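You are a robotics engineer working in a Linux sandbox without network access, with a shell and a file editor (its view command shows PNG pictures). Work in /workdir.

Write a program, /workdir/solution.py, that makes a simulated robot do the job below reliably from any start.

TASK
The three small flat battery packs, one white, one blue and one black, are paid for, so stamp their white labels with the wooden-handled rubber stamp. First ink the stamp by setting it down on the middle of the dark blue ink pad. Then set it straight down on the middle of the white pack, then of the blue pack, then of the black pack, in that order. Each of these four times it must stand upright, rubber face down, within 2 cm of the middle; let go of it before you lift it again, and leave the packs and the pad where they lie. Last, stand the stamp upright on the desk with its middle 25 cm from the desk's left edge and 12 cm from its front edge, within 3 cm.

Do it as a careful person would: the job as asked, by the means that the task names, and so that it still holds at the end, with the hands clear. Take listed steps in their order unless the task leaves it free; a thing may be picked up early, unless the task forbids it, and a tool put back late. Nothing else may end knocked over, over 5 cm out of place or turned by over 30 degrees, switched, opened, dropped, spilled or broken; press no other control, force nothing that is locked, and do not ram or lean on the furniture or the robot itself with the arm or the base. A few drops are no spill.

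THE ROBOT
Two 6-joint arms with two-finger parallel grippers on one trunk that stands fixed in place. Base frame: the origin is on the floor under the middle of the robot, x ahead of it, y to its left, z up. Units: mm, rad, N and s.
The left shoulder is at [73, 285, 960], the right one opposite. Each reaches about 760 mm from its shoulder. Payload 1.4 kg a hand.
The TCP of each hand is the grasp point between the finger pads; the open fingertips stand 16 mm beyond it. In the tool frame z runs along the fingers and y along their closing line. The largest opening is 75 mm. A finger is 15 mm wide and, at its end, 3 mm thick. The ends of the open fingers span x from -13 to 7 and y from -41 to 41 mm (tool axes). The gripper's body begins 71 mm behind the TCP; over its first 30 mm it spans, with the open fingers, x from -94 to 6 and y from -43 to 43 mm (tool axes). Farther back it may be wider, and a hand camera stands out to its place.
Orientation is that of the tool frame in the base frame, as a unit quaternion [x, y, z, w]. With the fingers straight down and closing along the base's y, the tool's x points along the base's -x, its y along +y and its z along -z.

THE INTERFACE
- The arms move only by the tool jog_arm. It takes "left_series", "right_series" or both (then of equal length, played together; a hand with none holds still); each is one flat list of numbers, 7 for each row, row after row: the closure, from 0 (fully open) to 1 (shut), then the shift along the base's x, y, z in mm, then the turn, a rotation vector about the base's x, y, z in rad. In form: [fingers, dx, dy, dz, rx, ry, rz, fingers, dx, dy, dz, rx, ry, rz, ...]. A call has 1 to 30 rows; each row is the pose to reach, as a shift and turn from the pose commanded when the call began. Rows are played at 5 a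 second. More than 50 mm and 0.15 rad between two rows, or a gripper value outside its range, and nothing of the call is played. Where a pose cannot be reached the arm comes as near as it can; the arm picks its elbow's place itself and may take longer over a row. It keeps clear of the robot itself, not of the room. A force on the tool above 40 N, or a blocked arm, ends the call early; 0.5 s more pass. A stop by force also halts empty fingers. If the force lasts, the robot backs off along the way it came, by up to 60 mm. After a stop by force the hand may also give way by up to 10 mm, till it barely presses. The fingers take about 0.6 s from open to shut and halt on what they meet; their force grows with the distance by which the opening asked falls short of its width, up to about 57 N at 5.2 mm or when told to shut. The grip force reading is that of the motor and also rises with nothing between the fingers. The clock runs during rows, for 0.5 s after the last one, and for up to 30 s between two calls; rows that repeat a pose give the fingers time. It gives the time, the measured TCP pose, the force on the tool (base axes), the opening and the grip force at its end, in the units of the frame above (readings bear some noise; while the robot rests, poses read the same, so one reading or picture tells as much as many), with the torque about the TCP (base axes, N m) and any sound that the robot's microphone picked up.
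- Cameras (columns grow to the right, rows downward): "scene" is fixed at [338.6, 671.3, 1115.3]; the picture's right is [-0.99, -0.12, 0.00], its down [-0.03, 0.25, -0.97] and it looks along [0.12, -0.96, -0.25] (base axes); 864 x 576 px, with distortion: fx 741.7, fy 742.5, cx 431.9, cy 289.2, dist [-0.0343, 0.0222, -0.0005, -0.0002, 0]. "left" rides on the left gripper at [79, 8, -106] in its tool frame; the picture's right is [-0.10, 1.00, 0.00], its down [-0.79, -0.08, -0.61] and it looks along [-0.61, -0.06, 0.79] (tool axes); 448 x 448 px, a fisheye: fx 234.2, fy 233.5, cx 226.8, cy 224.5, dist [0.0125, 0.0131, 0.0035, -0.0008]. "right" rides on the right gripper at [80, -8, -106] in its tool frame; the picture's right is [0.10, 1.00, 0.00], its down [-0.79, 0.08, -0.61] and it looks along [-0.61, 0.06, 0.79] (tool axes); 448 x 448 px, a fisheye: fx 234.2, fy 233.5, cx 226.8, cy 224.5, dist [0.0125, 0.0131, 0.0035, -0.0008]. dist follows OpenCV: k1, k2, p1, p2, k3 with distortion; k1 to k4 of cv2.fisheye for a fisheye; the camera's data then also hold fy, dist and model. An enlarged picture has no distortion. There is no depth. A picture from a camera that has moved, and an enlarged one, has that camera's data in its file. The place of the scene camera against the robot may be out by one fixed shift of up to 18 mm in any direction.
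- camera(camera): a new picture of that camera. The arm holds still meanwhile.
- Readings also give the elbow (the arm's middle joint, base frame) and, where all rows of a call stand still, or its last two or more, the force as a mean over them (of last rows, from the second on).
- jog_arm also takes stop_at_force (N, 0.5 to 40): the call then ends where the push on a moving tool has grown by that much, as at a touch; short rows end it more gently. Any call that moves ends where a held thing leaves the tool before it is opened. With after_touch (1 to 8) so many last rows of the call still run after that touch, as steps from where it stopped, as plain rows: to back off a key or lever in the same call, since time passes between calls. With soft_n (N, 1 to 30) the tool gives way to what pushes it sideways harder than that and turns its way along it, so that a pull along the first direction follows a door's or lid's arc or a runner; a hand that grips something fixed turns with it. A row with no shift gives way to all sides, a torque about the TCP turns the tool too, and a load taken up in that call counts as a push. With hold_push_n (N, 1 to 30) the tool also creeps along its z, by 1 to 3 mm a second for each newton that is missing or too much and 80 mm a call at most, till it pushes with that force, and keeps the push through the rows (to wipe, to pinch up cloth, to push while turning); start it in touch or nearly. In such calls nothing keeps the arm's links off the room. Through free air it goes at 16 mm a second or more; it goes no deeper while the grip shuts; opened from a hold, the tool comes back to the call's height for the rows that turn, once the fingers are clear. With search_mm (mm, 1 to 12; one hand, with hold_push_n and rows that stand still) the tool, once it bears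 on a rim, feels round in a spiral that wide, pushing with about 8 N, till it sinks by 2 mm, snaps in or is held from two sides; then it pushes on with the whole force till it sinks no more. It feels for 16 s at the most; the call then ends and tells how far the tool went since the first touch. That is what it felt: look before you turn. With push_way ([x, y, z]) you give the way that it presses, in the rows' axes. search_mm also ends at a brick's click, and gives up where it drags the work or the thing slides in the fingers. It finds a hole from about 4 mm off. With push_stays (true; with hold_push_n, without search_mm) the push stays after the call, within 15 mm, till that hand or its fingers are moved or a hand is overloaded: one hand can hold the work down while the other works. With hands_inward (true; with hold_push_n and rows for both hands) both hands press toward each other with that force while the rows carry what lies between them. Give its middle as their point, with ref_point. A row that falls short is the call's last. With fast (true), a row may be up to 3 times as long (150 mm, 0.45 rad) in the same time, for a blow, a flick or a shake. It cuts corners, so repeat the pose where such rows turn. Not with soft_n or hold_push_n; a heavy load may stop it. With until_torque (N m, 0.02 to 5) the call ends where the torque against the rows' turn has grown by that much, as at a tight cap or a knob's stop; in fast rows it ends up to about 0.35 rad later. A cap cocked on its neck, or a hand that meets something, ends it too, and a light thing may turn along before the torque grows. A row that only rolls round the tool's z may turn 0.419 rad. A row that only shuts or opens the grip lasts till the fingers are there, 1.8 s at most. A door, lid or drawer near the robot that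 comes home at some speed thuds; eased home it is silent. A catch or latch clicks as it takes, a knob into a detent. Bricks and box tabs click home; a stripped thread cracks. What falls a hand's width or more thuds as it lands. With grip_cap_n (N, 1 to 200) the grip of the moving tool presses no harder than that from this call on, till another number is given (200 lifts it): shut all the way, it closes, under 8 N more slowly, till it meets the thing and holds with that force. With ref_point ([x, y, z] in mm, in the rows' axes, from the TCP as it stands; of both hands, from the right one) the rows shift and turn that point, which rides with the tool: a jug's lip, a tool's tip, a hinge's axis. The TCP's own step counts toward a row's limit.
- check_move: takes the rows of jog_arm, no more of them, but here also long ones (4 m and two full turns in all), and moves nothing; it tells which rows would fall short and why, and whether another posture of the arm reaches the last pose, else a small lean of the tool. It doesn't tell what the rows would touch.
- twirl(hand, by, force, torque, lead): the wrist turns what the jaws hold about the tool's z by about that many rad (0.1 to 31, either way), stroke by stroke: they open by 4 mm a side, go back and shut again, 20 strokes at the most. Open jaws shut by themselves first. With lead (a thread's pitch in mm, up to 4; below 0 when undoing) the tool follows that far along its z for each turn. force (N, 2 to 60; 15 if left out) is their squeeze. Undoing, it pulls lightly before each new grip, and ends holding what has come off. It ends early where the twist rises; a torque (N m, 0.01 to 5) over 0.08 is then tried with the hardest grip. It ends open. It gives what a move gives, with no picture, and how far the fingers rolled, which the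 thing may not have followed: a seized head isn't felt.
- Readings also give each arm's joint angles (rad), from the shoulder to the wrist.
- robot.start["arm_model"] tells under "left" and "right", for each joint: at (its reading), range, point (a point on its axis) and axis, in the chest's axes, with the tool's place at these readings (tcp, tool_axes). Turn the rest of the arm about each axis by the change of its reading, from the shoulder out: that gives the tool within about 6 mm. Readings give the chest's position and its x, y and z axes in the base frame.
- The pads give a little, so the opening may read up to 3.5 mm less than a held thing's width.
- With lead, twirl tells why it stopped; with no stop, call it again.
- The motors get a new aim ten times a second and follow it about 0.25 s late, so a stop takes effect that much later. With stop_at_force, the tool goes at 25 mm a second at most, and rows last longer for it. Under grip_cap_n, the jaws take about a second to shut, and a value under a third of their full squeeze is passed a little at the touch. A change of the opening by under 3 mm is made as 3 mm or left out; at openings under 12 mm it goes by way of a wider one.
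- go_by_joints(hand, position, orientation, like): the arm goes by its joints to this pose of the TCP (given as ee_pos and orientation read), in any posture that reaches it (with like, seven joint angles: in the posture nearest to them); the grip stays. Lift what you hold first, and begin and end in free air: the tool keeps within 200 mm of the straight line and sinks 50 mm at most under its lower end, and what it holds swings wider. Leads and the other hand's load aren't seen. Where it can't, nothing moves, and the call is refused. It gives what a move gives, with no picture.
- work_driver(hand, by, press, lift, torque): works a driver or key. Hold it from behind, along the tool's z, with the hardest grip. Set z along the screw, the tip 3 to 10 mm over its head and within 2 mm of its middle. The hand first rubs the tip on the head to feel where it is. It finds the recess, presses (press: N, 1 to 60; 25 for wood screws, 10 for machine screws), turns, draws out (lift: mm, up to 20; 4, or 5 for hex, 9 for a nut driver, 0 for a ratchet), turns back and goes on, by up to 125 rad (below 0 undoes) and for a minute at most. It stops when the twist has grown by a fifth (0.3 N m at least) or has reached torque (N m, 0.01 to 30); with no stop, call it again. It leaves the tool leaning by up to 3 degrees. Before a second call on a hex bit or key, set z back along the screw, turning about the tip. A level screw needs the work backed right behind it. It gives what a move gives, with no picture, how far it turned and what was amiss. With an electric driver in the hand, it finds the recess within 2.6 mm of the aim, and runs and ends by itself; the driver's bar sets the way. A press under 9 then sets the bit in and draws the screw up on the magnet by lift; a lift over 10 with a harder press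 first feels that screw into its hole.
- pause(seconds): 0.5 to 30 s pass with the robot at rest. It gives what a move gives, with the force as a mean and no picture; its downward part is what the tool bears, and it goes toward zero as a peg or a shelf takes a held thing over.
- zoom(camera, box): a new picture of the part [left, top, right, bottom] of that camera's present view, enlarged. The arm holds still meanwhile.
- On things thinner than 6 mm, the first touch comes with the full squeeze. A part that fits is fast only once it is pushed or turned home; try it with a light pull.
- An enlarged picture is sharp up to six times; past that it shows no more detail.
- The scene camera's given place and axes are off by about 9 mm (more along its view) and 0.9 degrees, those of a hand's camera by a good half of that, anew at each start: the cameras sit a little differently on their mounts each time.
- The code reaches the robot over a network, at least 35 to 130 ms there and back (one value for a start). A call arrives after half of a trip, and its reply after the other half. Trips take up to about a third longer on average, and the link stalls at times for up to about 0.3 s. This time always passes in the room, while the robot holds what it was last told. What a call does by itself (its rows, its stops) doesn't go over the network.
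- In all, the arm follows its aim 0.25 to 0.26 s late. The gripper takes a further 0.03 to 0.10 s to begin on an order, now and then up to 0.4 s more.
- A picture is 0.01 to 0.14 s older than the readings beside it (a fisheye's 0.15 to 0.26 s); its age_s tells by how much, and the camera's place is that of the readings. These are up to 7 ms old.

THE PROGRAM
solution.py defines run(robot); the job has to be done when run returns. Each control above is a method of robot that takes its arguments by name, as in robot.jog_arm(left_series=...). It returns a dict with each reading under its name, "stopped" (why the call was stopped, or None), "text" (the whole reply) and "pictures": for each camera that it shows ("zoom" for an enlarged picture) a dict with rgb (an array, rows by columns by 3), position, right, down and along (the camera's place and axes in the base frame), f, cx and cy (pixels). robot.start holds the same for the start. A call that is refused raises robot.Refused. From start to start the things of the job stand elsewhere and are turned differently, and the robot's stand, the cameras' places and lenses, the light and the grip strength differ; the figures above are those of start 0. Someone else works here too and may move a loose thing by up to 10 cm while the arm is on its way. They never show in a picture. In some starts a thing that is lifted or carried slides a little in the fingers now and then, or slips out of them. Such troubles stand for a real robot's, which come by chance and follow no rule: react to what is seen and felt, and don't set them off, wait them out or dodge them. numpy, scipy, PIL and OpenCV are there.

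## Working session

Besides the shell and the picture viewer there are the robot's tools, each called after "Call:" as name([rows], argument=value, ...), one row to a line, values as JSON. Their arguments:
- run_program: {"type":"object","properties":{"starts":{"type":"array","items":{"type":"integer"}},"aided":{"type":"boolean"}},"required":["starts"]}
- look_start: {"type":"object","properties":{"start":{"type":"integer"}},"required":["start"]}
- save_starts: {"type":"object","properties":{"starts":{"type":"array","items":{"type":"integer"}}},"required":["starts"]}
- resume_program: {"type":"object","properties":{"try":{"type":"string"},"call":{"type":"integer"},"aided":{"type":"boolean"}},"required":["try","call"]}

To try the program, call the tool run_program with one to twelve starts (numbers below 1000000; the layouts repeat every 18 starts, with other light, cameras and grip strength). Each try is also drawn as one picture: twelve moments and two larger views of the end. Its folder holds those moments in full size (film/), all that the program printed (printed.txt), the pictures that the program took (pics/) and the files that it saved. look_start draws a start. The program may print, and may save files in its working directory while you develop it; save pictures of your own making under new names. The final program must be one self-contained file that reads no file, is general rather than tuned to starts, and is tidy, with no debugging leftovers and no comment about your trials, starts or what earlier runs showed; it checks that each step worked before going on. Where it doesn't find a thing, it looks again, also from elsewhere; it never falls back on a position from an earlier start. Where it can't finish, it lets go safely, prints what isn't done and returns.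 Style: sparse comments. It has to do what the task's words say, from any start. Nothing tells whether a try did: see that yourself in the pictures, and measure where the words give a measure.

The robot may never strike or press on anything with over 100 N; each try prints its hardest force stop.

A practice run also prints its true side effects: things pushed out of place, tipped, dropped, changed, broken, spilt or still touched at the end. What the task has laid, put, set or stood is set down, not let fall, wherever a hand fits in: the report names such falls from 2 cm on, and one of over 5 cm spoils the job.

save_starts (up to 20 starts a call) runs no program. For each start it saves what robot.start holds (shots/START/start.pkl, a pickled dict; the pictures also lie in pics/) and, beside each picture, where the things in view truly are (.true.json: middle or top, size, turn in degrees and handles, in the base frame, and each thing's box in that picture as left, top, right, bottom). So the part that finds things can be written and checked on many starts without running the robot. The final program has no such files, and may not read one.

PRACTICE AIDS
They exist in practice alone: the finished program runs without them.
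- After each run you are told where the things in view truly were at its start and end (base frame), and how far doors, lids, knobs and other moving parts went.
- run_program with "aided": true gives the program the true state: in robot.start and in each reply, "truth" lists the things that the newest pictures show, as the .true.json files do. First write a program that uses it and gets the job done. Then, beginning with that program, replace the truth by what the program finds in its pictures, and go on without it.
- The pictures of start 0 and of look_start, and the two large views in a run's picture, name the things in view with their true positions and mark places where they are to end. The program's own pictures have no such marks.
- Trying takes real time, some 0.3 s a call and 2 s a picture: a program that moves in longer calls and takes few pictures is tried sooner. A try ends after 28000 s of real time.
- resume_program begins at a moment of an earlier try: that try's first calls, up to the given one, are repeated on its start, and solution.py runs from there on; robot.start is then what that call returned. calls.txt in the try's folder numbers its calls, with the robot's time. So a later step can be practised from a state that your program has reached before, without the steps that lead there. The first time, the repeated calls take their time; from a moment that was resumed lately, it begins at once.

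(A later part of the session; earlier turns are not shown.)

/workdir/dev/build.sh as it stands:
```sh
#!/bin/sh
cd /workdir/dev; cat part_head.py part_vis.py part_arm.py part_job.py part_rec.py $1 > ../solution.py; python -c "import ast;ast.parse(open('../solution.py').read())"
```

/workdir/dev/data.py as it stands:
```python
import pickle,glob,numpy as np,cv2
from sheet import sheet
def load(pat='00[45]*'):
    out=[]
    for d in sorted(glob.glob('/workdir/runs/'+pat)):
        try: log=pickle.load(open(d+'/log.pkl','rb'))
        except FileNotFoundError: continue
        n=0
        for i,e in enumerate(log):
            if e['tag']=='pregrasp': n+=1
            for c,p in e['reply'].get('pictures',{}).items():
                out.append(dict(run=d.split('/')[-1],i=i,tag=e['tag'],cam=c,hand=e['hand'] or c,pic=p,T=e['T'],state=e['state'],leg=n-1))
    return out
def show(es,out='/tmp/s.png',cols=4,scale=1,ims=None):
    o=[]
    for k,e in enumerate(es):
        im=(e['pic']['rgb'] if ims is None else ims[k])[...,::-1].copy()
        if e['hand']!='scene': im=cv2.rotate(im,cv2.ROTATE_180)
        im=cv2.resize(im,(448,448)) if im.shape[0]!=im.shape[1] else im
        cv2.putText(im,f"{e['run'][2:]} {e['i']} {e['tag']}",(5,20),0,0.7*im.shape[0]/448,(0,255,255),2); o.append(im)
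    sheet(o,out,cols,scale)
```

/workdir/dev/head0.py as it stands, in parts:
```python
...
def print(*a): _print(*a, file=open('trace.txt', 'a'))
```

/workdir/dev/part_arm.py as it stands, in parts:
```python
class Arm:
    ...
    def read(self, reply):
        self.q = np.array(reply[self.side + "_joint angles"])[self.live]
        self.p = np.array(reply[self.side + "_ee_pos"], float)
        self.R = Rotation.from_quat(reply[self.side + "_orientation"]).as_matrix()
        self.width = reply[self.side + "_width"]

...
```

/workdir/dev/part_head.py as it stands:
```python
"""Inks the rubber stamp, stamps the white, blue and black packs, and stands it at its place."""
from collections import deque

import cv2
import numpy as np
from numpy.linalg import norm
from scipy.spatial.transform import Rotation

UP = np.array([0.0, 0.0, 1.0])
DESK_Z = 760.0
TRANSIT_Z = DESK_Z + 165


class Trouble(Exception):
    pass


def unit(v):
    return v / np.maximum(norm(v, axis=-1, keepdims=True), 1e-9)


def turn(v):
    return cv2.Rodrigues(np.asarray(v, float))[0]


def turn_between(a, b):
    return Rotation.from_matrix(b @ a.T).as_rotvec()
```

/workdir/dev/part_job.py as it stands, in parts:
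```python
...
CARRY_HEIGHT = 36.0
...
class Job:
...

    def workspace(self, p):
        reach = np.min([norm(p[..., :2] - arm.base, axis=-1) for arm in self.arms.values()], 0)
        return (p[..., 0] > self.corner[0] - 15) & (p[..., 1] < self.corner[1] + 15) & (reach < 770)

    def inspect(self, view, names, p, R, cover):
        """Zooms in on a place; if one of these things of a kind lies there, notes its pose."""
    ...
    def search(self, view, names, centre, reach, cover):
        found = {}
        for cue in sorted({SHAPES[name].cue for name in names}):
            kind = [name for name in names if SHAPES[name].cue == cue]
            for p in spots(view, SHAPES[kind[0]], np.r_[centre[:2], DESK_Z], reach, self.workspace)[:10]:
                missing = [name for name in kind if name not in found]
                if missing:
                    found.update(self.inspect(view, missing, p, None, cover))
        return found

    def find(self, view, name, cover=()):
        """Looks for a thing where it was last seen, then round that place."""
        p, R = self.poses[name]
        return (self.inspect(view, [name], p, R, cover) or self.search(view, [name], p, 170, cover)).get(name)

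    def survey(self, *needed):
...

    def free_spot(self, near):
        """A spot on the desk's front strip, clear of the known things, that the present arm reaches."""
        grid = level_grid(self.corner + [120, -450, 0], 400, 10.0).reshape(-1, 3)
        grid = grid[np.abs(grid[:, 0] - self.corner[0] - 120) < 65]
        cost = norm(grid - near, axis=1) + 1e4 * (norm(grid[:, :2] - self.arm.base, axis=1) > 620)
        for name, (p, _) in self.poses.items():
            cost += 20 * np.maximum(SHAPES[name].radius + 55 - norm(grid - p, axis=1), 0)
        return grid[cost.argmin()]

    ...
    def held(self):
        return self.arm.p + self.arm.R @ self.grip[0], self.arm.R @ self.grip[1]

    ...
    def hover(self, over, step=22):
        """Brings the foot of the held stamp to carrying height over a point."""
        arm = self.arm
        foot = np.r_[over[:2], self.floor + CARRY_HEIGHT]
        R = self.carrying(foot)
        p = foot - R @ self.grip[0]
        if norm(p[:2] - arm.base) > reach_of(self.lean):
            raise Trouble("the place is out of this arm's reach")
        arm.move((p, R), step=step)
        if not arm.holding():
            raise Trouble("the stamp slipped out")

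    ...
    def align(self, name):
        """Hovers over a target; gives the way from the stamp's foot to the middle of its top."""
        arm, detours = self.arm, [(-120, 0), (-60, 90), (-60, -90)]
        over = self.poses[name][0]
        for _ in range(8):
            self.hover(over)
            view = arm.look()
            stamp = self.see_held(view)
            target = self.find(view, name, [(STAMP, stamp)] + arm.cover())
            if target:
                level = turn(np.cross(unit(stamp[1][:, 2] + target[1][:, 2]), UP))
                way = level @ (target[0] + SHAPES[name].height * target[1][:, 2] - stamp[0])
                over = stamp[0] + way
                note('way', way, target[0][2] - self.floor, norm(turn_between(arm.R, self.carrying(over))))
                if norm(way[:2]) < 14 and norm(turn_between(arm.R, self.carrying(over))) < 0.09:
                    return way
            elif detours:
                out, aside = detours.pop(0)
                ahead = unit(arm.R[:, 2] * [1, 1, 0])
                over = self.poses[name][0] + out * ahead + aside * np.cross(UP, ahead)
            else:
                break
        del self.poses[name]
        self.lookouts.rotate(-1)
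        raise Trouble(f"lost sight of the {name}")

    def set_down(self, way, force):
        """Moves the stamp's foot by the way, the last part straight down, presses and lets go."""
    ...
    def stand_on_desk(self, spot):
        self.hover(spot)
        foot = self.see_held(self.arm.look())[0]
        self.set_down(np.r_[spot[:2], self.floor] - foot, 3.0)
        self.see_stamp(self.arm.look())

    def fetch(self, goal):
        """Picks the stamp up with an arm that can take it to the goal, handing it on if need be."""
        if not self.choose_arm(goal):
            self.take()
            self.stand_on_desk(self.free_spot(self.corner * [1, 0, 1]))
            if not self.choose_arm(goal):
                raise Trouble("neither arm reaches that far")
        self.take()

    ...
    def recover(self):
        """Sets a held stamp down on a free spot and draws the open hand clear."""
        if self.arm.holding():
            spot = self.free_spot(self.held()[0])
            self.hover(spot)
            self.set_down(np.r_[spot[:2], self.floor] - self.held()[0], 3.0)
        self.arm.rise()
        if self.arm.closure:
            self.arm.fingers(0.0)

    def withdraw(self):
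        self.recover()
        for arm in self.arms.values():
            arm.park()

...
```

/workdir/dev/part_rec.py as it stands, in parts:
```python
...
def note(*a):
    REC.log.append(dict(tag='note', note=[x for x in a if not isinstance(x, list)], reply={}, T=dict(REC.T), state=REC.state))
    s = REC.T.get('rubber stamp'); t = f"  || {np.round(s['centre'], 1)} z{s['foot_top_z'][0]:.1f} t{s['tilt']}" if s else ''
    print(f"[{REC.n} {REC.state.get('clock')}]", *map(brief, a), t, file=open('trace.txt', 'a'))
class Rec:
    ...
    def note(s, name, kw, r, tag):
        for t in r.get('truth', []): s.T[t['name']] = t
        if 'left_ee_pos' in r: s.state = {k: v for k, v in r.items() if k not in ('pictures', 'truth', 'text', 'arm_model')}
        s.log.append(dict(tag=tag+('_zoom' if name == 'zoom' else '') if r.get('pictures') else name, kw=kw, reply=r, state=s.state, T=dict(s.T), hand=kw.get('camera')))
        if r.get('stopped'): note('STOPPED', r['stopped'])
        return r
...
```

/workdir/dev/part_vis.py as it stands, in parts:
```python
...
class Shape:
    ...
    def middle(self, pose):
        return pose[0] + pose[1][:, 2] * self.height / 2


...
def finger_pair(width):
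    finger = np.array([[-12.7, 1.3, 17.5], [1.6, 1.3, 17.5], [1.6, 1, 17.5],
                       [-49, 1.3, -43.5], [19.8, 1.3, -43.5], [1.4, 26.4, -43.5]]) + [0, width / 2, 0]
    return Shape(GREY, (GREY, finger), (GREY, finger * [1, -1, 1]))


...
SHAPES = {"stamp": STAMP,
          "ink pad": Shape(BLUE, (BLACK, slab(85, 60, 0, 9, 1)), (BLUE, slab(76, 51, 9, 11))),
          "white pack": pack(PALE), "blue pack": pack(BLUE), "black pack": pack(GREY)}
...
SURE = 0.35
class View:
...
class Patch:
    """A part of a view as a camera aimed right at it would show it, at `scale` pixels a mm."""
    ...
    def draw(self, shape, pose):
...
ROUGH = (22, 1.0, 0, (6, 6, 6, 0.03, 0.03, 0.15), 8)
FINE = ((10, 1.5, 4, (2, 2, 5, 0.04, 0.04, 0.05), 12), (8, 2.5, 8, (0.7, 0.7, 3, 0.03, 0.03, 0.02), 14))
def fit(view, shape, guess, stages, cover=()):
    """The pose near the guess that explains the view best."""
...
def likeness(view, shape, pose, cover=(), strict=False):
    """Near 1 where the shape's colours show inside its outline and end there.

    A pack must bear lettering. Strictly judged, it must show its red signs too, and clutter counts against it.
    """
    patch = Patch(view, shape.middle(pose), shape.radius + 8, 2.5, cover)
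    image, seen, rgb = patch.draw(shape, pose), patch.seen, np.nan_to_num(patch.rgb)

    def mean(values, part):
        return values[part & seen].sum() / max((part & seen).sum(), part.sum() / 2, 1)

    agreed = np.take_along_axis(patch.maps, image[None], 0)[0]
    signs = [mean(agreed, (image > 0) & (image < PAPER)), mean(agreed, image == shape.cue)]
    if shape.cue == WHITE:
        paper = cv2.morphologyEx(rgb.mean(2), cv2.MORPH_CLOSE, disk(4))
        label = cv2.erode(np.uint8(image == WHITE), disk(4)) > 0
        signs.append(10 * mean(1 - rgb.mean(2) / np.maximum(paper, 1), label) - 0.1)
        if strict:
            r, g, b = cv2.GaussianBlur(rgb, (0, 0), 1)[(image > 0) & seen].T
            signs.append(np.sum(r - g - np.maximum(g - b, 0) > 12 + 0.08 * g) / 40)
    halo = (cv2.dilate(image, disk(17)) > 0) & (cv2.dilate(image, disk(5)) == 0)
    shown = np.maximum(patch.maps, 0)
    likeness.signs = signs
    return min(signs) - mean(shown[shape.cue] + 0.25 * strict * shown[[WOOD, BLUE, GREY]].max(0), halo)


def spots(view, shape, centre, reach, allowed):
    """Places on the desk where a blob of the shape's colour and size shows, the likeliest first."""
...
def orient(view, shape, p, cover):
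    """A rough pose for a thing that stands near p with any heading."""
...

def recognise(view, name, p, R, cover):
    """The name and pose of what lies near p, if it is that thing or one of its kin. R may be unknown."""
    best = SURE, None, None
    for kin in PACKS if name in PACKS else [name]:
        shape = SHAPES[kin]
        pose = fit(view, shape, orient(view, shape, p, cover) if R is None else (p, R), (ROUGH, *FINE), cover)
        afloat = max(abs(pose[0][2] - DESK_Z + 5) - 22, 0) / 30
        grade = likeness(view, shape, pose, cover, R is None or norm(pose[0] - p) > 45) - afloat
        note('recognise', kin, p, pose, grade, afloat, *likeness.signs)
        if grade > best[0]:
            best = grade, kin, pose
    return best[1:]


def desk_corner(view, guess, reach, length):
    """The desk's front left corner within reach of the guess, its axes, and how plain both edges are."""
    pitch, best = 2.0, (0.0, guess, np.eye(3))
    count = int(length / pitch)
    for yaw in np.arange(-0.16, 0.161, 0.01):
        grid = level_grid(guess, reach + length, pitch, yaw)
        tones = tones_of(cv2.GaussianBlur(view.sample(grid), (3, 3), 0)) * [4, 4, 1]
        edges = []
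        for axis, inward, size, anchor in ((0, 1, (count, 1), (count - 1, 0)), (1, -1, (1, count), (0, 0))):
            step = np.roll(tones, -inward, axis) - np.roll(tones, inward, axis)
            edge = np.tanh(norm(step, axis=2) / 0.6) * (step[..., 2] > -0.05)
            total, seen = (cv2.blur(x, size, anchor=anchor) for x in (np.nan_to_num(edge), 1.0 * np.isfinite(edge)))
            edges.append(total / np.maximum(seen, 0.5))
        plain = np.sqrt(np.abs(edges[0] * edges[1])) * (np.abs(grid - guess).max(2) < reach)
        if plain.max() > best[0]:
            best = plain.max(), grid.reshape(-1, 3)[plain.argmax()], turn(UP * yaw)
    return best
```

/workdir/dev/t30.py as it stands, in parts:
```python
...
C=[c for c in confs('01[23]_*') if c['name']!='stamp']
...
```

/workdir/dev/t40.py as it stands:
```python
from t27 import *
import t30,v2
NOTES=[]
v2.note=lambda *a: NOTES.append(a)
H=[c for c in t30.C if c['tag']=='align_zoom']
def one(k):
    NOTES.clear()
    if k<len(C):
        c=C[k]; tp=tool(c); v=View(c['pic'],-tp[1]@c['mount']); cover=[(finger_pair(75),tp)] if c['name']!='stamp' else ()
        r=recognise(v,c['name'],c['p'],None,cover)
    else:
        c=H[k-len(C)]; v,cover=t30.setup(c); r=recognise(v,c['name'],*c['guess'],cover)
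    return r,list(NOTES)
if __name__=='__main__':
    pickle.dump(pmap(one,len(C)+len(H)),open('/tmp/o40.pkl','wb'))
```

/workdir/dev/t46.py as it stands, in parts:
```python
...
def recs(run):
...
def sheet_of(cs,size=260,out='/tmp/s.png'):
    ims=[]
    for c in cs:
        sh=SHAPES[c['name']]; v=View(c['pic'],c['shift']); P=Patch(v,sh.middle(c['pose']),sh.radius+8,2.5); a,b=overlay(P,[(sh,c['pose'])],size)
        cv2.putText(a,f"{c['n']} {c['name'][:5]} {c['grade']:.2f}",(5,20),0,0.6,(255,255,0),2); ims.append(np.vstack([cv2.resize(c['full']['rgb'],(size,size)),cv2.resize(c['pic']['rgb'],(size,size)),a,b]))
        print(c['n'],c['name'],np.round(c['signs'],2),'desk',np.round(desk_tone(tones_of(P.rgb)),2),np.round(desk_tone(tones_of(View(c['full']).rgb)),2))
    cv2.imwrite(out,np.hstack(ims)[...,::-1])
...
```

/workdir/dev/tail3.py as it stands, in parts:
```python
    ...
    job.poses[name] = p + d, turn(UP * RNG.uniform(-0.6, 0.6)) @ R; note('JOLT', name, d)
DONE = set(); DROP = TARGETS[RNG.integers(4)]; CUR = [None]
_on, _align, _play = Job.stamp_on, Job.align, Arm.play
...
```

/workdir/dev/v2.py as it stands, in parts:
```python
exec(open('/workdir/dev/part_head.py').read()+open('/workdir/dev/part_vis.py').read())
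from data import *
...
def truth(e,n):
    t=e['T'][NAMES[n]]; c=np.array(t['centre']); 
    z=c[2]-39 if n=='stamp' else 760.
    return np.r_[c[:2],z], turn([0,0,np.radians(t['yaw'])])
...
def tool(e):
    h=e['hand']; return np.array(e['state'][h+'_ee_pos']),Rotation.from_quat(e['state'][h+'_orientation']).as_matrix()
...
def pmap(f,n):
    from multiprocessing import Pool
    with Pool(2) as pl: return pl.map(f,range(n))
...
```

```bash
cd /workdir/dev; python - <<'E'
s=open('part_vis.py').read()
old=s[s.index("def recognise("):s.index("def desk_corner(")]
new='''def recognise(view, name, p, R, cover):
    """The name and pose of what lies near p, if it is that thing or one of its kin. R may be unknown."""
    best = SURE, None, None
    for kin in PACKS if name in PACKS else [name]:
        shape = SHAPES[kin]
        pose = fit(view, shape, orient(view, shape, p, cover) if R is None else (p, R), (ROUGH, *FINE), cover)
        expected = kin == name and R is not None and norm(pose[0] - p) < 45
        afloat = max(abs(pose[0][2] - DESK_Z + 5) - 22, 0) / 30
        grade = likeness(view, shape, pose, cover, strict=not expected) - afloat + 0.12 * expected
        note('recognise', kin, p, pose, grade, afloat, *likeness.signs)
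        if grade > best[0]:
            best = grade, kin, pose
    return best[1:]


'''
s=s.replace(old,new)
open('part_vis.py','w').write(s)
E
cat > t48.py <<'E'
from t40 import *
import t46
O=pickle.load(open('/tmp/o43.pkl','rb'))
def reds(v,shape,pose,cover):
    P=Patch(v,shape.middle(pose),shape.radius+8,2.5,cover); im=P.draw(shape,pose); rgb=np.nan_to_num(P.rgb)
    r,g,b=cv2.GaussianBlur(rgb,(0,0),1)[(im>0)&P.seen].T; x=r-g-np.maximum(g-b,0)
    return [np.sum(x>a+k*g)/40 for a,k in ((12,.08),(8,.1),(6,.12),(4,.14),(4,.1),(6,.08))]
def one(k):
    c=C[k]
    if c['name']!='white pack': return None
    tp=tool(c); v=View(c['pic'],-tp[1]@c['mount']); cover=[(finger_pair(75),tp)]; out=[]
    for n in O[k][1]:
        ds={m:norm((truth(c,m)[0]-n[3][0])[:2]) for m in PACKS}; who=min(ds,key=ds.get); who=who if ds[who]<65 else '-'
        rest=min(n[6:-1])-(min(n[6:])-n[4])
        if rest>0.2 and who in('-',n[1]): out.append((who,rest,reds(v,SHAPES[n[1]],n[3],cover),c['run'],c['i']))
    return out
if __name__=='__main__':
    R=[x for o in pmap(one,len(C)) if o for x in o]
    t=np.array([x[2] for x in R if x[0]!='-']); print(len(t),np.round(np.percentile(t,[0,3,10,50],axis=0),2))
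    f=[x for x in R if x[0]=='-']; print(len(f))
    for x in f:
        if max(x[2])>0.1: print(x[3:],round(x[1],2),np.round(x[2],2))
    for c in t46.recs('017_start404'):
        if c['name']=='white pack' and c['n'] in(61,95,98): print(c['n'],np.round(reds(View(c['pic'],c['shift']),SHAPES[c['name']],c['pose'],()),2))
E
python t48.py
```

```text
128 [[0.48 0.48 0.42 0.32 0.78 1.  ]
 [1.07 1.09 1.02 0.95 1.34 1.44]
 [1.45 1.52 1.47 1.39 1.78 1.84]
 [2.8  3.01 3.11 3.34 4.   3.61]]
55
('014_start2007', 44) 0.53 [3.82 4.25 4.38 4.47 4.88 4.75]
('014_start2007', 44) 0.82 [3.48 3.68 3.75 3.82 4.25 4.2 ]
61 [0.25 0.32 0.32 0.32 0.5  0.5 ]
95 [0.   0.   0.05 0.1  0.38 0.25]
98 [0. 0. 0. 0. 0. 0.]
```

```bash
cd /workdir/dev; sed -i 's/((12,.08),(8,.1),(6,.12),(4,.14),(4,.1),(6,.08))/((4,.1),(6,.08),(4,.08),(4,.06),(6,.04),(3,.04))/; s/max(x\[2\])>0.1/max(x[2])>0.04/' t48.py; python t48.py
```

```text
128 [[0.78 1.   1.23 1.27 1.35 1.55]
 [1.34 1.44 1.49 1.68 1.87 2.16]
 [1.78 1.84 1.99 2.27 2.42 2.65]
 [4.   3.61 4.55 5.28 4.76 6.2 ]]
55
('014_start1009', 45) 0.32 [0.   0.   0.   0.   0.   0.32]
('014_start1010', 46) 0.23 [0.   0.   0.02 0.1  0.   1.75]
('014_start1010', 48) 0.22 [0.   0.   0.   0.   0.   1.65]
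('014_start2003', 19) 0.29 [0.  0.  0.  0.  0.  0.9]
('014_start2004', 19) 0.46 [0.08 0.   0.08 0.1  0.   0.32]
('014_start2005', 13) 0.41 [0.  0.  0.  0.  0.  0.4]
('014_start2006', 43) 0.57 [0.05 0.   0.05 0.18 0.   3.78]
('014_start2007', 44) 0.53 [4.88 4.75 5.03 5.38 5.2  5.95]
('014_start2007', 44) 0.82 [4.25 4.2  4.47 5.08 4.62 6.2 ]
('014_start2008', 39) 0.27 [0.   0.   0.   0.   0.   0.08]
('015_start2017', 48) 0.25 [0.   0.   0.   0.   0.   0.28]
('015_start2021', 15) 0.27 [0.   0.   0.   0.   0.   0.12]
61 [0.5  0.5  0.62 0.75 0.75 1.  ]
95 [0.38 0.25 0.5  0.6  0.55 1.02]
98 [0. 0. 0. 0. 0. 0.]
```

```bash
cd /workdir/dev; python - <<'E'
s=open('part_vis.py').read()
s=s.replace("> 12 + 0.08 * g) / 40","> 5 + 0.07 * g) / 40")
open('part_vis.py','w').write(s)
s=open('part_job.py').read()
def rep(a,b):
    global s
    assert s.count(a)==1,a
    s=s.replace(a,b)
rep("spots(view, SHAPES[kind[0]], np.r_[centre[:2], DESK_Z], reach, self.workspace)","spots(view, SHAPES[kind[0]], centre, reach, self.workspace)")
rep("""        return (self.inspect(view, [name], p, R, cover) or self.search(view, [name], p, 170, cover)).get(name)
""","""        found = self.inspect(view, [name], p, R, cover) or self.search(view, [name], self.on_desk(p), 170, cover)
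        return found.get(name)
""")
rep("""    def workspace(self, p):""","""    def on_desk(self, p):
        return np.r_[p[:2], self.floor]

    def workspace(self, p):""")
rep("""    def free_spot(self, near):""","""    def free_spot(self, near, margin):""")
rep("SHAPES[name].radius + 55 -","SHAPES[name].radius + margin -")
rep("self.free_spot(self.corner * [1, 0, 1])","self.free_spot(self.corner * [1, 0, 1], 55)")
rep("foot = np.r_[over[:2], self.floor + CARRY_HEIGHT]","foot = self.on_desk(over) + CARRY_HEIGHT * UP")
rep("""        over = self.poses[name][0]
        for _ in range(8):""","""        over = self.on_desk(self.poses[name][0])
        self.poses[name] = over, self.poses[name][1]
        for _ in range(8):""")
rep("""        del self.poses[name]
        self.lookouts.rotate(-1)""","""        self.recover()
        del self.poses[name]
        self.lookouts.rotate(-1)""")
rep("self.set_down(np.r_[spot[:2], self.floor] - foot, 3.0)","self.set_down(self.on_desk(spot) - foot, 3.0)")
rep("spot = self.free_spot(self.held()[0])","spot = self.free_spot(self.held()[0], 150)")
rep("self.set_down(np.r_[spot[:2], self.floor] - self.held()[0], 3.0)","self.set_down(self.on_desk(spot) - self.held()[0], 3.0)")
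open('part_job.py','w').write(s)
E
sed -i 's/^DONE = set(); DROP = TARGETS\[RNG.integers(4)\]/DONE = set(); DROP = None/' tail3.py; cp tail3.py tail5.py; sed -i 's/DROP = None/DROP = TARGETS[RNG.integers(4)]/' tail3.py; ./build.sh tail5.py
```

```text
(no output)
```

Call:
run_program(starts=[401,404,406,407,408,409], aided=true)

```text
start 401: the program ran to its end; ended at 179 s after 156 calls; force stops 0; side effects: none; picture: runs/019_start401/film.png
truly, at the start (base frame, mm): rubber stamp middle [456.0, 39.0, 799.0], turned -90.0 degrees; open ink pad middle [551.0, 41.0, 765.0], turned -167.0 degrees; white cell pack middle [632.0, -178.0, 765.0], turned -76.0 degrees; blue cell pack middle [554.0, -92.0, 765.0], turned -23.0 degrees; black cell pack middle [453.0, -92.0, 765.0], turned 156.0 degrees; repair desk middle [790.0, -350.0, 380.0], turned -90.0 degrees; brass screw middle [703.0, -130.0, 775.0], turned 94.0 degrees; repair card middle [710.0, 80.0, 760.0], turned -86.0 degrees; brass screw middle [704.0, -112.0, 775.0], turned -156.0 degrees; screw dish middle [715.0, -115.0, 772.0], turned -90.0 degrees; brass screw middle [728.0, -118.0, 775.0], turned -36.0 degrees; brass screw middle [726.0, -101.0, 775.0], turned -106.0 degrees; parts scale tare button middle [754.0, 265.0, 779.0], slid to -0.0 (shut 0.0, open 2.0)
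truly, at the end (base frame, mm): rubber stamp middle [508.0, 202.0, 799.0], turned -71.0 degrees; open ink pad middle [551.0, 41.0, 765.0], turned -167.0 degrees; white cell pack middle [633.0, -178.0, 765.0], turned -76.0 degrees; blue cell pack middle [554.0, -92.0, 765.0], turned -23.0 degrees; black cell pack middle [453.0, -92.0, 765.0], turned 156.0 degrees; repair desk middle [790.0, -350.0, 380.0], turned -90.0 degrees
truly, parts that move: parts scale tare button slides from 0 (shut) to 2 (open) mm: -0 at the start, -0 to -0 on the way, -0 at the end; pad tester switch slides from 0 (shut) to 10 (open) mm: 0 at the start, 0 to 0 on the way, 0 at the end
Done: find the desk's corner
Setback: the stamp is not where it was
Done: set the stamp on the ink pad
Done: set the stamp on the white pack
Done: set the stamp on the blue pack
Done: set the stamp on the black pack
Done: stand the stamp at its place

start 404: the program ran to its end; ended at 285 s after 249 calls; force stops 0; side effects: none; picture: runs/019_start404/film.png
truly, at the start (base frame, mm): rubber stamp middle [554.0, 84.0, 799.0], turned -90.0 degrees; open ink pad middle [656.0, 1.0, 765.0], turned -63.0 degrees; white cell pack middle [543.0, -60.0, 765.0], turned -122.0 degrees; blue cell pack middle [670.0, -267.0, 765.0], turned -74.0 degrees; black cell pack middle [531.0, -148.0, 765.0], turned 107.0 degrees; repair desk middle [840.0, -400.0, 380.0], turned -90.0 degrees
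truly, at the end (base frame, mm): rubber stamp middle [565.0, 149.0, 799.0], turned -92.0 degrees; open ink pad middle [656.0, 1.0, 765.0], turned -63.0 degrees; white cell pack middle [543.0, -60.0, 765.0], turned -122.0 degrees; blue cell pack middle [670.0, -267.0, 765.0], turned -74.0 degrees; black cell pack middle [531.0, -148.0, 765.0], turned 107.0 degrees; repair desk middle [840.0, -400.0, 380.0], turned -90.0 degrees
truly, parts that move: parts scale tare button slides from 0 (shut) to 2 (open) mm: -0 at the start, -0 to -0 on the way, -0 at the end
Done: find the desk's corner
Setback: the stamp is not where it was
Done: set the stamp on the ink pad
Setback: lost sight of the white pack
Done: set the stamp on the white pack
Done: set the stamp on the blue pack
Done: set the stamp on the black pack
Done: stand the stamp at its place

start 406: the program ran to its end; ended at 191 s after 168 calls; force stops 0; side effects: none; picture: runs/019_start406/film.png
truly, at the start (base frame, mm): rubber stamp middle [433.0, -78.0, 799.0], turned -90.0 degrees; open ink pad middle [539.0, -111.0, 765.0], turned -154.0 degrees; white cell pack middle [612.0, -267.0, 765.0], turned 141.0 degrees; blue cell pack middle [472.0, -297.0, 765.0], turned -27.0 degrees; black cell pack middle [450.0, -194.0, 765.0], turned 9.0 degrees; repair desk middle [790.0, -450.0, 380.0], turned -90.0 degrees
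truly, at the end (base frame, mm): rubber stamp middle [516.0, 99.0, 799.0], turned -79.0 degrees; open ink pad middle [539.0, -111.0, 765.0], turned -154.0 degrees; white cell pack middle [614.0, -267.0, 765.0], turned 141.0 degrees; blue cell pack middle [472.0, -297.0, 765.0], turned -27.0 degrees; black cell pack middle [451.0, -194.0, 765.0], turned 9.0 degrees; repair desk middle [790.0, -450.0, 380.0], turned -90.0 degrees
truly, parts that move: parts scale tare button slides from 0 (shut) to 2 (open) mm: -0 at the start, -0 to -0 on the way, -0 at the end; charge key slides from 0 (shut) to 2 (open) mm: -0 at the start, -0 to -0 on the way, -0 at the end
Done: find the desk's corner
Setback: the stamp is not where it was
Done: set the stamp on the ink pad
Done: set the stamp on the white pack
Done: set the stamp on the blue pack
Done: set the stamp on the black pack
Done: stand the stamp at its place

start 407: the program ran to its end; ended at 183 s after 159 calls; force stops 0; side effects: none; picture: runs/019_start407/film.png
truly, at the start (base frame, mm): rubber stamp middle [508.0, -117.0, 799.0], turned -90.0 degrees; open ink pad middle [615.0, -33.0, 765.0], turned -176.0 degrees; white cell pack middle [599.0, -153.0, 765.0], turned 94.0 degrees; blue cell pack middle [484.0, -217.0, 765.0], turned -73.0 degrees; black cell pack middle [545.0, -292.0, 765.0], turned -173.0 degrees; repair desk middle [790.0, -450.0, 380.0], turned -90.0 degrees
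truly, at the end (base frame, mm): rubber stamp middle [515.0, 107.0, 799.0], turned -70.0 degrees; open ink pad middle [615.0, -33.0, 765.0], turned -176.0 degrees; white cell pack middle [599.0, -153.0, 765.0], turned 94.0 degrees; blue cell pack middle [484.0, -217.0, 765.0], turned -73.0 degrees; black cell pack middle [546.0, -292.0, 765.0], turned -173.0 degrees; repair desk middle [790.0, -450.0, 380.0], turned -90.0 degrees
truly, parts that move: parts scale tare button slides from 0 (shut) to 2 (open) mm: -0 at the start, -0 to -0 on the way, -0 at the end; inner thumbstick turns from 0 (shut) to 22 (open) degrees: 0 at the start, 0 to 0 on the way, 0 at the end; charge key slides from 0 (shut) to 2 (open) mm: -0 at the start, -0 to -0 on the way, -0 at the end; store key slides from 0 (shut) to 2 (open) mm: -0 at the start, -0 to -0 on the way, -0 at the end
Done: find the desk's corner
Setback: the stamp is not where it was
Done: set the stamp on the ink pad
Done: set the stamp on the white pack
Done: set the stamp on the blue pack
Done: set the stamp on the black pack
Done: stand the stamp at its place

start 408: the program ran to its end; ended at 259 s after 214 calls; force stops 0; side effects: none; picture: runs/019_start408/film.png
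truly, at the start (base frame, mm): rubber stamp middle [432.0, -97.0, 799.0], turned -90.0 degrees; open ink pad middle [566.0, -51.0, 765.0], turned 166.0 degrees; white cell pack middle [518.0, -316.0, 765.0], turned -71.0 degrees; blue cell pack middle [586.0, -244.0, 765.0], turned -112.0 degrees; black cell pack middle [498.0, -158.0, 765.0], turned -164.0 degrees; repair desk middle [790.0, -450.0, 380.0], turned -90.0 degrees; brass screw middle [703.0, -230.0, 775.0], turned 94.0 degrees; brass screw middle [704.0, -212.0, 775.0], turned -156.0 degrees; screw dish middle [715.0, -215.0, 772.0], turned -90.0 degrees; repair card middle [710.0, -20.0, 760.0], turned -86.0 degrees; brass screw middle [728.0, -218.0, 775.0], turned -36.0 degrees; brass screw middle [726.0, -201.0, 775.0], turned -106.0 degrees
truly, at the end (base frame, mm): rubber stamp middle [511.0, 111.0, 799.0], turned -74.0 degrees; open ink pad middle [566.0, -51.0, 765.0], turned 166.0 degrees; white cell pack middle [518.0, -316.0, 765.0], turned -71.0 degrees; blue cell pack middle [586.0, -244.0, 765.0], turned -112.0 degrees; black cell pack middle [499.0, -158.0, 765.0], turned -164.0 degrees; repair desk middle [790.0, -450.0, 380.0], turned -90.0 degrees
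truly, parts that move: parts scale tare button slides from 0 (shut) to 2 (open) mm: -0 at the start, -0 to -0 on the way, -0 at the end; charge key slides from 0 (shut) to 2 (open) mm: -0 at the start, -0 to -0 on the way, -0 at the end
Done: find the desk's corner
Setback: the stamp is not where it was
Done: set the stamp on the ink pad
Done: set the stamp on the white pack
Done: set the stamp on the blue pack
Done: set the stamp on the black pack
Done: stand the stamp at its place

start 409: the program ran to its end; ended at 235 s after 211 calls; force stops 0; side effects: none; picture: runs/019_start409/film.png
truly, at the start (base frame, mm): rubber stamp middle [586.0, -106.0, 799.0], turned -90.0 degrees; open ink pad middle [622.0, -30.0, 765.0], turned 1.0 degrees; white cell pack middle [552.0, -281.0, 765.0], turned -11.0 degrees; blue cell pack middle [505.0, -183.0, 765.0], turned -29.0 degrees; black cell pack middle [517.0, -100.0, 765.0], turned -92.0 degrees; repair desk middle [790.0, -450.0, 380.0], turned -90.0 degrees; screw dish middle [715.0, -215.0, 772.0], turned -90.0 degrees
truly, at the end (base frame, mm): rubber stamp middle [513.0, 111.0, 799.0], turned -67.0 degrees; open ink pad middle [622.0, -30.0, 765.0], turned 1.0 degrees; white cell pack middle [552.0, -281.0, 765.0], turned -11.0 degrees; blue cell pack middle [505.0, -183.0, 765.0], turned -29.0 degrees; black cell pack middle [517.0, -100.0, 765.0], turned -92.0 degrees; repair desk middle [790.0, -450.0, 380.0], turned -90.0 degrees
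truly, parts that move: parts scale tare button slides from 0 (shut) to 2 (open) mm: -0 at the start, -0 to -0 on the way, -0 at the end; charge key slides from 0 (shut) to 2 (open) mm: -0 at the start, -0 to -0 on the way, -0 at the end; store key slides from 0 (shut) to 2 (open) mm: -0 at the start, -0 to -0 on the way, -0 at the end; left trigger turns from 0 (shut) to 18 (open) degrees: -0 at the start, -0 to -0 on the way, -0 at the end
Done: find the desk's corner
Done: set the stamp on the ink pad
Done: set the stamp on the white pack
Done: set the stamp on the blue pack
Done: set the stamp on the black pack
Done: stand the stamp at its place
```

```bash
cd /workdir/dev; cat > t49.py <<'E'
from v2 import *
import sys
for d in sorted(glob.glob('/workdir/runs/'+sys.argv[1])):
    log=pickle.load(open(d+'/log.pkl','rb')); out=[]
    for e in log:
        if e['tag']=='note' and e['note'][0]=='after':
            n=e['note'][1]; s=e['T'].get('rubber stamp')
            if s: out.append(f"{n[:5]} true {norm((truth(e,'stamp')[0]-truth(e,n)[0])[:2]):.0f} seen {norm(e['note'][2][:2]):.0f} z{s['foot_top_z'][0]:.0f}/{e['note'][2][2]:.0f} t{s['tilt']}")
            else: out.append(f"{n[:5]} seen {norm(e['note'][2][:2]):.0f} z{e['note'][2][2]:.0f}")
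    print(d[-8:],' | '.join(out))
E
python t49.py '019_*'; grep -n "JOLT\|SETBACK\| way \|recognise white\|held" ../runs/019_start404/trace.txt | sed -n 12,90p | cut -c1-150
```

```text
start401 ink p true 1 seen 2 z771/13 t0 | white true 3 seen 1 z770/9 t0 | blue  true 2 seen 1 z770/12 t0 | black true 1 seen 1 z770/9 t0
start404 ink p true 1 seen 3 z771/11 t0 | white true 3 seen 2 z770/9 t0 | blue  true 0 seen 3 z770/7 t0 | black true 2 seen 2 z770/7 t0
start406 ink p true 1 seen 3 z771/13 t0 | white true 3 seen 2 z770/12 t0 | blue  true 1 seen 1 z770/10 t0 | black true 4 seen 12 z770/5 t0
start407 ink p true 9 seen 6 z771/15 t0 | white true 2 seen 1 z770/9 t0 | blue  true 2 seen 2 z770/10 t0 | black true 1 seen 1 z770/12 t0
start408 ink p true 3 seen 4 z771/12 t0 | white true 2 seen 2 z770/9 t0 | blue  true 2 seen 1 z770/9 t0 | black true 2 seen 1 z770/11 t0
start409 ink p true 5 seen 4 z771/16 t0 | white true 5 seen 3 z770/11 t0 | blue  true 1 seen 3 z770/13 t0 | black true 2 seen 1 z770/12 t0
36:[38 42.0] way [ -0.   -0.2 -23.6] -0.95 0.01   || [654.   0. 833.] z793.0 t1
43:[48 52.9] JOLT white pack [-55.5  23.4   0. ]   || [656.   2. 810.] z771.0 t0
54:[70 79.3] held 0.67 [-0.7  0.   5.9] 3.46 28.90   || [473. -44. 833.] z794.0 t1
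55:[71 79.3] recognise white pack [480.3 -48.2 752.7] [448.8 -54.7 771. ] 0.18 0.00 0.28 0.25 0.12   || [473. -44. 833.] z794.0 t1
58:[72 79.3] recognise white pack [548.3 -50.2 752.7] [542.7 -84.7 757.9] -0.17 0.00 0.13 -0.02 -0.08 0.15   || [472. -44. 833.] z794.0 t1
61:[73 79.3] recognise white pack [460.3 -48.2 752.7] [443.  -47.1 776.3] -0.14 0.00 0.23 0.23 0.03 0.00   || [472. -44. 833.] z794.0 t1
64:[74 79.3] recognise white pack [ 520.3 -218.2  752.7] [461.6 -73.9 760. ] -0.27 0.00 0.74 0.83 0.20 0.00   || [472. -44. 833.] z794.0 t1
67:[75 79.3] recognise white pack [650.3 -42.2 752.7] [743.  -68.1 722.6] -0.75 0.35 -0.23 -0.29 2.14 0.00   || [472. -44. 833.] z794.0 t1
70:[77 85.8] held 0.57 [-0.7 -0.6 -0.2] 2.98 28.90   || [375.  38. 838.] z799.0 t1
71:[78 85.8] recognise white pack [480.3 -48.2 752.7] [450.2 -69.6 752.3] -0.01 0.00 0.44 0.01 -0.10   || [375.  38. 838.] z799.0 t1
74:[79 85.8] recognise white pack [ 466.3 -218.2  752.7] [ 428.2 -136.1  762.7] -0.17 0.00 0.25 0.34 0.11 0.00   || [375.  38. 838.] z799.0 t1
77:[80 85.8] recognise white pack [632.3  79.8 752.7] [688.8  53.5 746.5] -0.77 0.00 0.41 -0.68 -0.10 0.00   || [375.  38. 838.] z799.0 t1
80:[81 85.8] recognise white pack [640.3  15.8 752.7] [707.8  49.1 743.4] -0.77 0.00 0.42 -0.69 -0.10 0.00   || [375.  38. 838.] z799.0 t1
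83:[82 85.8] recognise white pack [612.3 -26.2 752.7] [694.4 -55.4 731.2] -0.51 0.06 -0.18 -0.35 -0.10 0.00   || [375.  38. 838.] z799.0 t1
86:[84 92.2] held 0.52 [ 1.   1.3 -5.5] 6.10 28.90   || [473.  64. 835.] z795.0 t3
87:[85 92.2] recognise white pack [480.3 -48.2 752.7] [453.9 -12.7 760.8] -0.18 0.00 0.39 0.35 0.18 0.00   || [473.  64. 835.] z795.0 t3
90:[86 92.2] recognise white pack [650.3  43.8 752.7] [696.1  61.3 748.6] -0.60 0.00 0.44 -0.50 -0.10 0.00   || [473.  64. 835.] z795.0 t3
93:[87 92.2] recognise white pack [538.3 -34.2 752.7] [541.1 -32.1 763.6] -0.19 0.00 0.13 -0.04 -0.10 0.00   || [473.  64. 835.] z795.0 t3
96:[88 92.2] recognise white pack [454.3   5.8 752.7] [439.3  19.2 771.3] -0.25 0.00 0.37 0.33 0.11 0.00   || [473.  64. 835.] z795.0 t3
99:[89 92.2] recognise white pack [ 624.3 -188.2  752.7] [ 524.  -100.5  773. ] -0.35 0.00 0.37 0.43 1.31 0.00   || [473.  64. 835.] z795.0 t3
102:[90 92.2] recognise white pack [480.3 -96.2 752.7] [456.8 -18.  758.2] -0.13 0.00 0.44 0.40 0.24 0.00   || [474.  65. 835.] z795.0 t3
105:[91 92.2] recognise white pack [ 580.3 -154.2  752.7] [485.3 -59.5 777.5] -0.63 0.02 0.68 0.83 0.50 0.00   || [474.  65. 835.] z795.0 t3
108:[92 92.2] recognise white pack [600.3 -26.2 752.7] [629.7 -31.3 752.7] -0.10 0.00 0.00 0.00 -0.10 0.00   || [474.  65. 835.] z795.0 t3
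111:[93 92.2] recognise white pack [582.3 -80.2 752.7] [557.8 -52.1 754.7] -0.19 0.00 0.20 -0.10 -0.10 0.00   || [474.  65. 836.] z795.0 t3
114:[94 92.2] recognise white pack [ 624.3 -108.2  752.7] [608.4 -96.9 741.3] -0.20 0.00 0.23 0.00 -0.10 0.00   || [474.  65. 836.] z795.0 t3
117:[96 103.5] held 0.47 [-0.5 -0.7  5.6] 5.82 28.90   || [379. -95. 833.] z793.0 t1
118:[97 103.5] recognise white pack [480.3 -48.2 752.7] [551.8 -66.8 747.2] -0.00 0.00 0.06 0.89 0.32 0.00   || [379. -95. 833.] z793.0 t1
121:[98 103.5] recognise white pack [ 522.3 -154.2  752.7] [ 545.7 -165.7  744.2] 0.15 0.00 0.16 0.80 0.45 1.20   || [379. -95. 833.] z793.0 t1
124:[99 103.5] recognise white pack [540.3 -56.2 752.7] [561.9 -72.8 744.1] -0.00 0.00 0.19 0.96 0.57 0.00   || [379. -95. 833.] z793.0 t1
127:[100 103.5] recognise white pack [ 632.3 -218.2  752.7] [ 583.1 -188.1  798.7] -0.79 0.72 0.53 0.77 2.27 2.90   || [379. -95. 833.] z793.0 t1
130:[101 103.5] recognise white pack [ 582.3 -204.2  752.7] [ 523.5 -137.5  802. ] -0.94 0.83 0.43 0.66 2.63 1.80   || [379. -95. 833.] z793.0 t1
133:[102 103.5] recognise white pack [650.3 -42.2 752.7] [757.5 -52.4 722.2] -0.72 0.36 -0.19 -0.25 2.81 0.00   || [379. -95. 833.] z793.0 t1
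139:[111 124.5] SETBACK lost sight of the white pack   || [499. 153. 799.] z760.0 t0
140:[114 127.5] recognise white pack [526.  -47.1 760. ] [527.7 -66.7 750.3] 0.35 0.00 0.38 0.92 0.98 1.12   || [499. 153. 799.] z760.0 t0
143:[115 127.5] recognise white pack [768.  270.9 760. ] [761.4 255.3 762.7] -0.24 0.00 0.45 0.92 1.41 0.00   || [499. 153. 799.] z760.0 t0
146:[116 127.5] recognise white pack [ 506.  -135.1  760. ] [ 517.7 -161.7  747.3] 0.34 0.00 0.37 0.66 0.78 2.38   || [499. 153. 799.] z760.0 t0
149:[117 127.5] recognise white pack [684.   78.9 760. ] [632.6  64.2 813.9] -1.86 1.23 0.86 1.00 0.08 0.00   || [499. 153. 799.] z760.0 t0
152:[118 127.5] recognise white pack [674.  398.9 760. ] [529.2 375.7 836.2] -2.64 1.97 0.87 0.99 0.41 0.00   || [499. 153. 799.] z760.0 t0
155:[119 127.5] recognise white pack [728.   -9.1 760. ] [652.2  56.8 798. ] -1.33 0.70 0.87 1.00 0.10 0.00   || [499. 153. 799.] z760.0 t0
158:[120 127.5] recognise white pack [690.  -13.1 760. ] [646.6  52.8 803.2] -1.50 0.87 0.87 1.00 0.08 0.00   || [499. 153. 799.] z760.0 t0
161:[121 127.5] recognise white pack [ 730.  -131.1  760. ] [ 705.3 -113.3  794. ] -0.92 0.57 0.58 0.82 0.22 0.00   || [499. 153. 799.] z760.0 t0
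164:[122 127.5] recognise white pack [ 744.  -223.1  760. ] [ 721.3 -140.4  774.8] -0.51 0.00 0.74 0.89 0.28 0.00   || [499. 153. 799.] z760.0 t0
167:[123 127.5] recognise white pack [ 778.  -171.1  760. ] [ 745.6 -144.1  774.1] -0.30 0.00 0.60 0.75 0.14 0.00   || [499. 153. 799.] z760.0 t0
170:[127 139.9] recognise white pack [ 528.  -155.1  760. ] [ 538.6 -137.2  739.4] 0.32 0.00 0.32 0.55 1.16 5.83   || [499. 153. 799.] z760.0 t0
173:[128 139.9] recognise white pack [548.  -57.1 760. ] [545.6 -61.2 756.2] 0.60 0.00 0.85 0.97 0.60 1.48   || [499. 153. 799.] z760.0 t0
185:[145 159.5] held 0.54 [-0.8 -0.8  0.9] 1.31 28.60   || [538. -60. 831.] z792.0 t1
186:[146 159.5] recognise white pack [545.6 -61.2 750.4] [545.8 -59.7 752.8] 0.50 0.00 0.39 0.92 0.99   || [538. -60. 831.] z792.0 t1
189:[146 159.5] way [  2.4   2.7 -21.7] 2.38 0.00   || [538. -60. 831.] z792.0 t1
194:[157 171.6] recognise white pack [545.8 -59.7 752.8] [539.6 -75.7 763.7] -0.00 0.00 0.06 0.05 -0.07   || [541. -62. 809.] z770.0 t0
198:[157 171.6] JOLT blue pack [-44.4 -47.5   0. ]   || [541. -62. 809.] z770.0 t0
206:[172 193.0] held 0.67 [-1.9  1.1  1.7] 1.18 28.90   || [ 606. -338.  834.] z794.0 t1
207:[173 193.0] recognise white pack [ 611.5 -334.6  748.2] [ 656.7 -351.5  759.2] -0.19 0.00 -0.01 -0.02 -0.10 0.00   || [ 606. -338.  834.] z794.0 t
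210:[174 193.0] recognise white pack [ 679.5 -258.6  748.2] [ 694.5 -255.8  738.6] 0.06 0.00 0.10 0.37 0.77 1.55   || [ 606. -338.  834.] z794.0 t1
213:[174 193.0] way [ 65.4  69.3 -24.2] -0.44 0.12   || [ 606. -338.  834.] z794.0 t1
214:[176 196.7] held 0.69 [ 0.3 -0.3 -0.5] 0.93 28.90   || [ 668. -270.  834.] z795.0 t1
215:[177 196.7] recognise white pack [ 676.7 -265.4  747.7] [ 704.  -258.6  730.3] -0.02 0.09 0.22 0.68 1.12 4.75   || [ 668. -270.  834.] z795.0 t1
218:[177 196.7] way [ -0.4   4.2 -24.5] 0.63 0.01   || [ 668. -270.  834.] z795.0 t1
223:[186 206.7] recognise white pack [ 673.1 -260.4  748.8] [ 681.6 -262.   744.8] -0.19 0.00 -0.03 -0.01 -0.08 0.00   || [ 670. -267.  809.] z770.0 t
227:[186 206.7] JOLT black pack [-24.9 -95.    0. ]   || [ 670. -267.  809.] z770.0 t0
233:[197 218.0] held 0.74 [-0.5  2.1  0.5] 0.59 29.10   || [ 491. -255.  835.] z795.0 t0
234:[198 218.0] recognise white pack [ 497.6 -252.4  746.8] [ 568.8 -245.   746.8] -0.10 0.00 0.00 0.00 -0.10 0.00   || [ 491. -255.  835.] z795.0 t0
237:[199 218.0] recognise white pack [ 545.6 -134.4  746.8] [ 568.4 -117.6  733.1] 0.24 0.00 0.33 0.96 1.13 0.72   || [ 491. -255.  835.] z795.0 t0
240:[199 218.0] way [ 42.4 106.1 -26.1] 1.78 0.20   || [ 491. -255.  835.] z795.0 t0
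241:[201 222.1] held 0.77 [-0.4  0.  -0.4] 0.24 29.10   || [ 532. -147.  832.] z793.0 t0
242:[202 222.1] recognise white pack [ 537.3 -142.5  748.6] [ 544.3 -141.1  738.4] 0.33 0.00 0.36 0.79 1.12 0.62   || [ 532. -147.  832.] z793.0 t0
245:[202 222.1] way [ -3.8  -1.7 -22.8] 1.19 0.01   || [ 532. -147.  832.] z793.0 t0
250:[213 234.2] recognise white pack [ 530.4 -144.4  748. ] [ 533.6 -143.9  745.8] -0.18 0.00 -0.04 0.00 -0.10 0.70   || [ 529. -149.  809.] z770.0 t0
265:[235 259.6] held 0.55 [ 0.6  0.4 -0.5] 0.05 28.90   || [565. 148. 838.] z798.0 t1
```

```bash
cd /workdir/dev; cat > t50.py <<'E'
from t46 import *
b=[c for c in recs('019_start404') if c['name']=='white pack']
sheet_of([c for c in b if c['n'] in (72,78,97,114,128,146,157)],size=230)
E
python t50.py; grep -n "^\[\(114\|146\|116\|128\|202\) " ../runs/019_start404/trace.txt | cut -c1-140
```

```text
72 white pack [ 0.    0.13 -0.02 -0.08  0.15] desk [0.08 0.2  4.37] [0.1  0.19 4.63]
78 white pack [ 0.    0.44  0.01 -0.1 ] desk [0.06 0.26 4.12] [0.1  0.18 4.73]
97 white pack [0.   0.06 0.89 0.32 0.  ] desk [0.1  0.19 4.53] [0.11 0.22 4.59]
114 white pack [0.   0.38 0.92 0.98 1.12] desk [0.09 0.16 4.66] [0.12 0.21 4.72]
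128 white pack [0.   0.85 0.97 0.6  1.48] desk [0.23 0.3  4.22] [0.15 0.2  5.  ]
146 white pack [0.   0.39 0.92 0.99] desk [0.1  0.19 4.42] [0.1  0.18 4.67]
157 white pack [ 0.    0.06  0.05 -0.07] desk [0.08 0.14 4.52] [0.11 0.19 4.67]
140:[114 127.5] recognise white pack [526.  -47.1 760. ] [527.7 -66.7 750.3] 0.35 0.00 0.38 0.92 0.98 1.12   || [499. 153. 799.] z760.0 t0
141:[114 127.5] recognise blue pack [526.  -47.1 760. ] [530.6 -60.7 752.1] -0.10 0.00 -0.03 0.95 1.04 0.00   || [499. 153. 799.] z760.0 t0
142:[114 127.5] recognise black pack [526.  -47.1 760. ] [529.2 -59.9 752. ] -0.06 0.00 0.14 0.98 1.12 0.00   || [499. 153. 799.] z760.0 t0
146:[116 127.5] recognise white pack [ 506.  -135.1  760. ] [ 517.7 -161.7  747.3] 0.34 0.00 0.37 0.66 0.78 2.38   || [499. 153. 799.] z760.
147:[116 127.5] recognise blue pack [ 506.  -135.1  760. ] [ 511.1 -148.2  756.6] 0.01 0.00 0.02 0.64 0.90 2.20   || [499. 153. 799.] z760.0
148:[116 127.5] recognise black pack [ 506.  -135.1  760. ] [ 514.4 -153.2  751.5] 0.43 0.00 0.45 0.63 0.92 2.35   || [499. 153. 799.] z760.
173:[128 139.9] recognise white pack [548.  -57.1 760. ] [545.6 -61.2 756.2] 0.60 0.00 0.85 0.97 0.60 1.48   || [499. 153. 799.] z760.0 t0
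174:[128 139.9] recognise blue pack [548.  -57.1 760. ] [551.2 -53.2 750.8] 0.03 0.00 0.04 0.99 0.78 1.55   || [499. 153. 799.] z760.0 t0
175:[128 139.9] recognise black pack [548.  -57.1 760. ] [548.3 -57.2 755.2] 0.06 0.00 0.06 0.98 0.76 1.52   || [499. 153. 799.] z760.0 t0
186:[146 159.5] recognise white pack [545.6 -61.2 750.4] [545.8 -59.7 752.8] 0.50 0.00 0.39 0.92 0.99   || [538. -60. 831.] z792.0 t1
187:[146 159.5] recognise blue pack [545.6 -61.2 750.4] [564.9 -63.5 741.7] -0.24 0.00 -0.13 0.95 1.06 0.00   || [538. -60. 831.] z792.0 t1
188:[146 159.5] recognise black pack [545.6 -61.2 750.4] [543.  -50.3 756.9] -0.03 0.00 0.18 0.95 1.17 0.03   || [538. -60. 831.] z792.0 t1
189:[146 159.5] way [  2.4   2.7 -21.7] 2.38 0.00   || [538. -60. 831.] z792.0 t1
242:[202 222.1] recognise white pack [ 537.3 -142.5  748.6] [ 544.3 -141.1  738.4] 0.33 0.00 0.36 0.79 1.12 0.62   || [ 532. -147.  832.] z7
243:[202 222.1] recognise blue pack [ 537.3 -142.5  748.6] [ 530.3 -144.5  748.2] 0.18 0.00 0.18 0.93 1.26 5.42   || [ 532. -147.  832.] z79
244:[202 222.1] recognise black pack [ 537.3 -142.5  748.6] [ 530.4 -144.4  748. ] 0.96 0.00 0.84 0.93 1.27   || [ 532. -147.  832.] z793.0 
245:[202 222.1] way [ -3.8  -1.7 -22.8] 1.19 0.01   || [ 532. -147.  832.] z793.0 t0
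```

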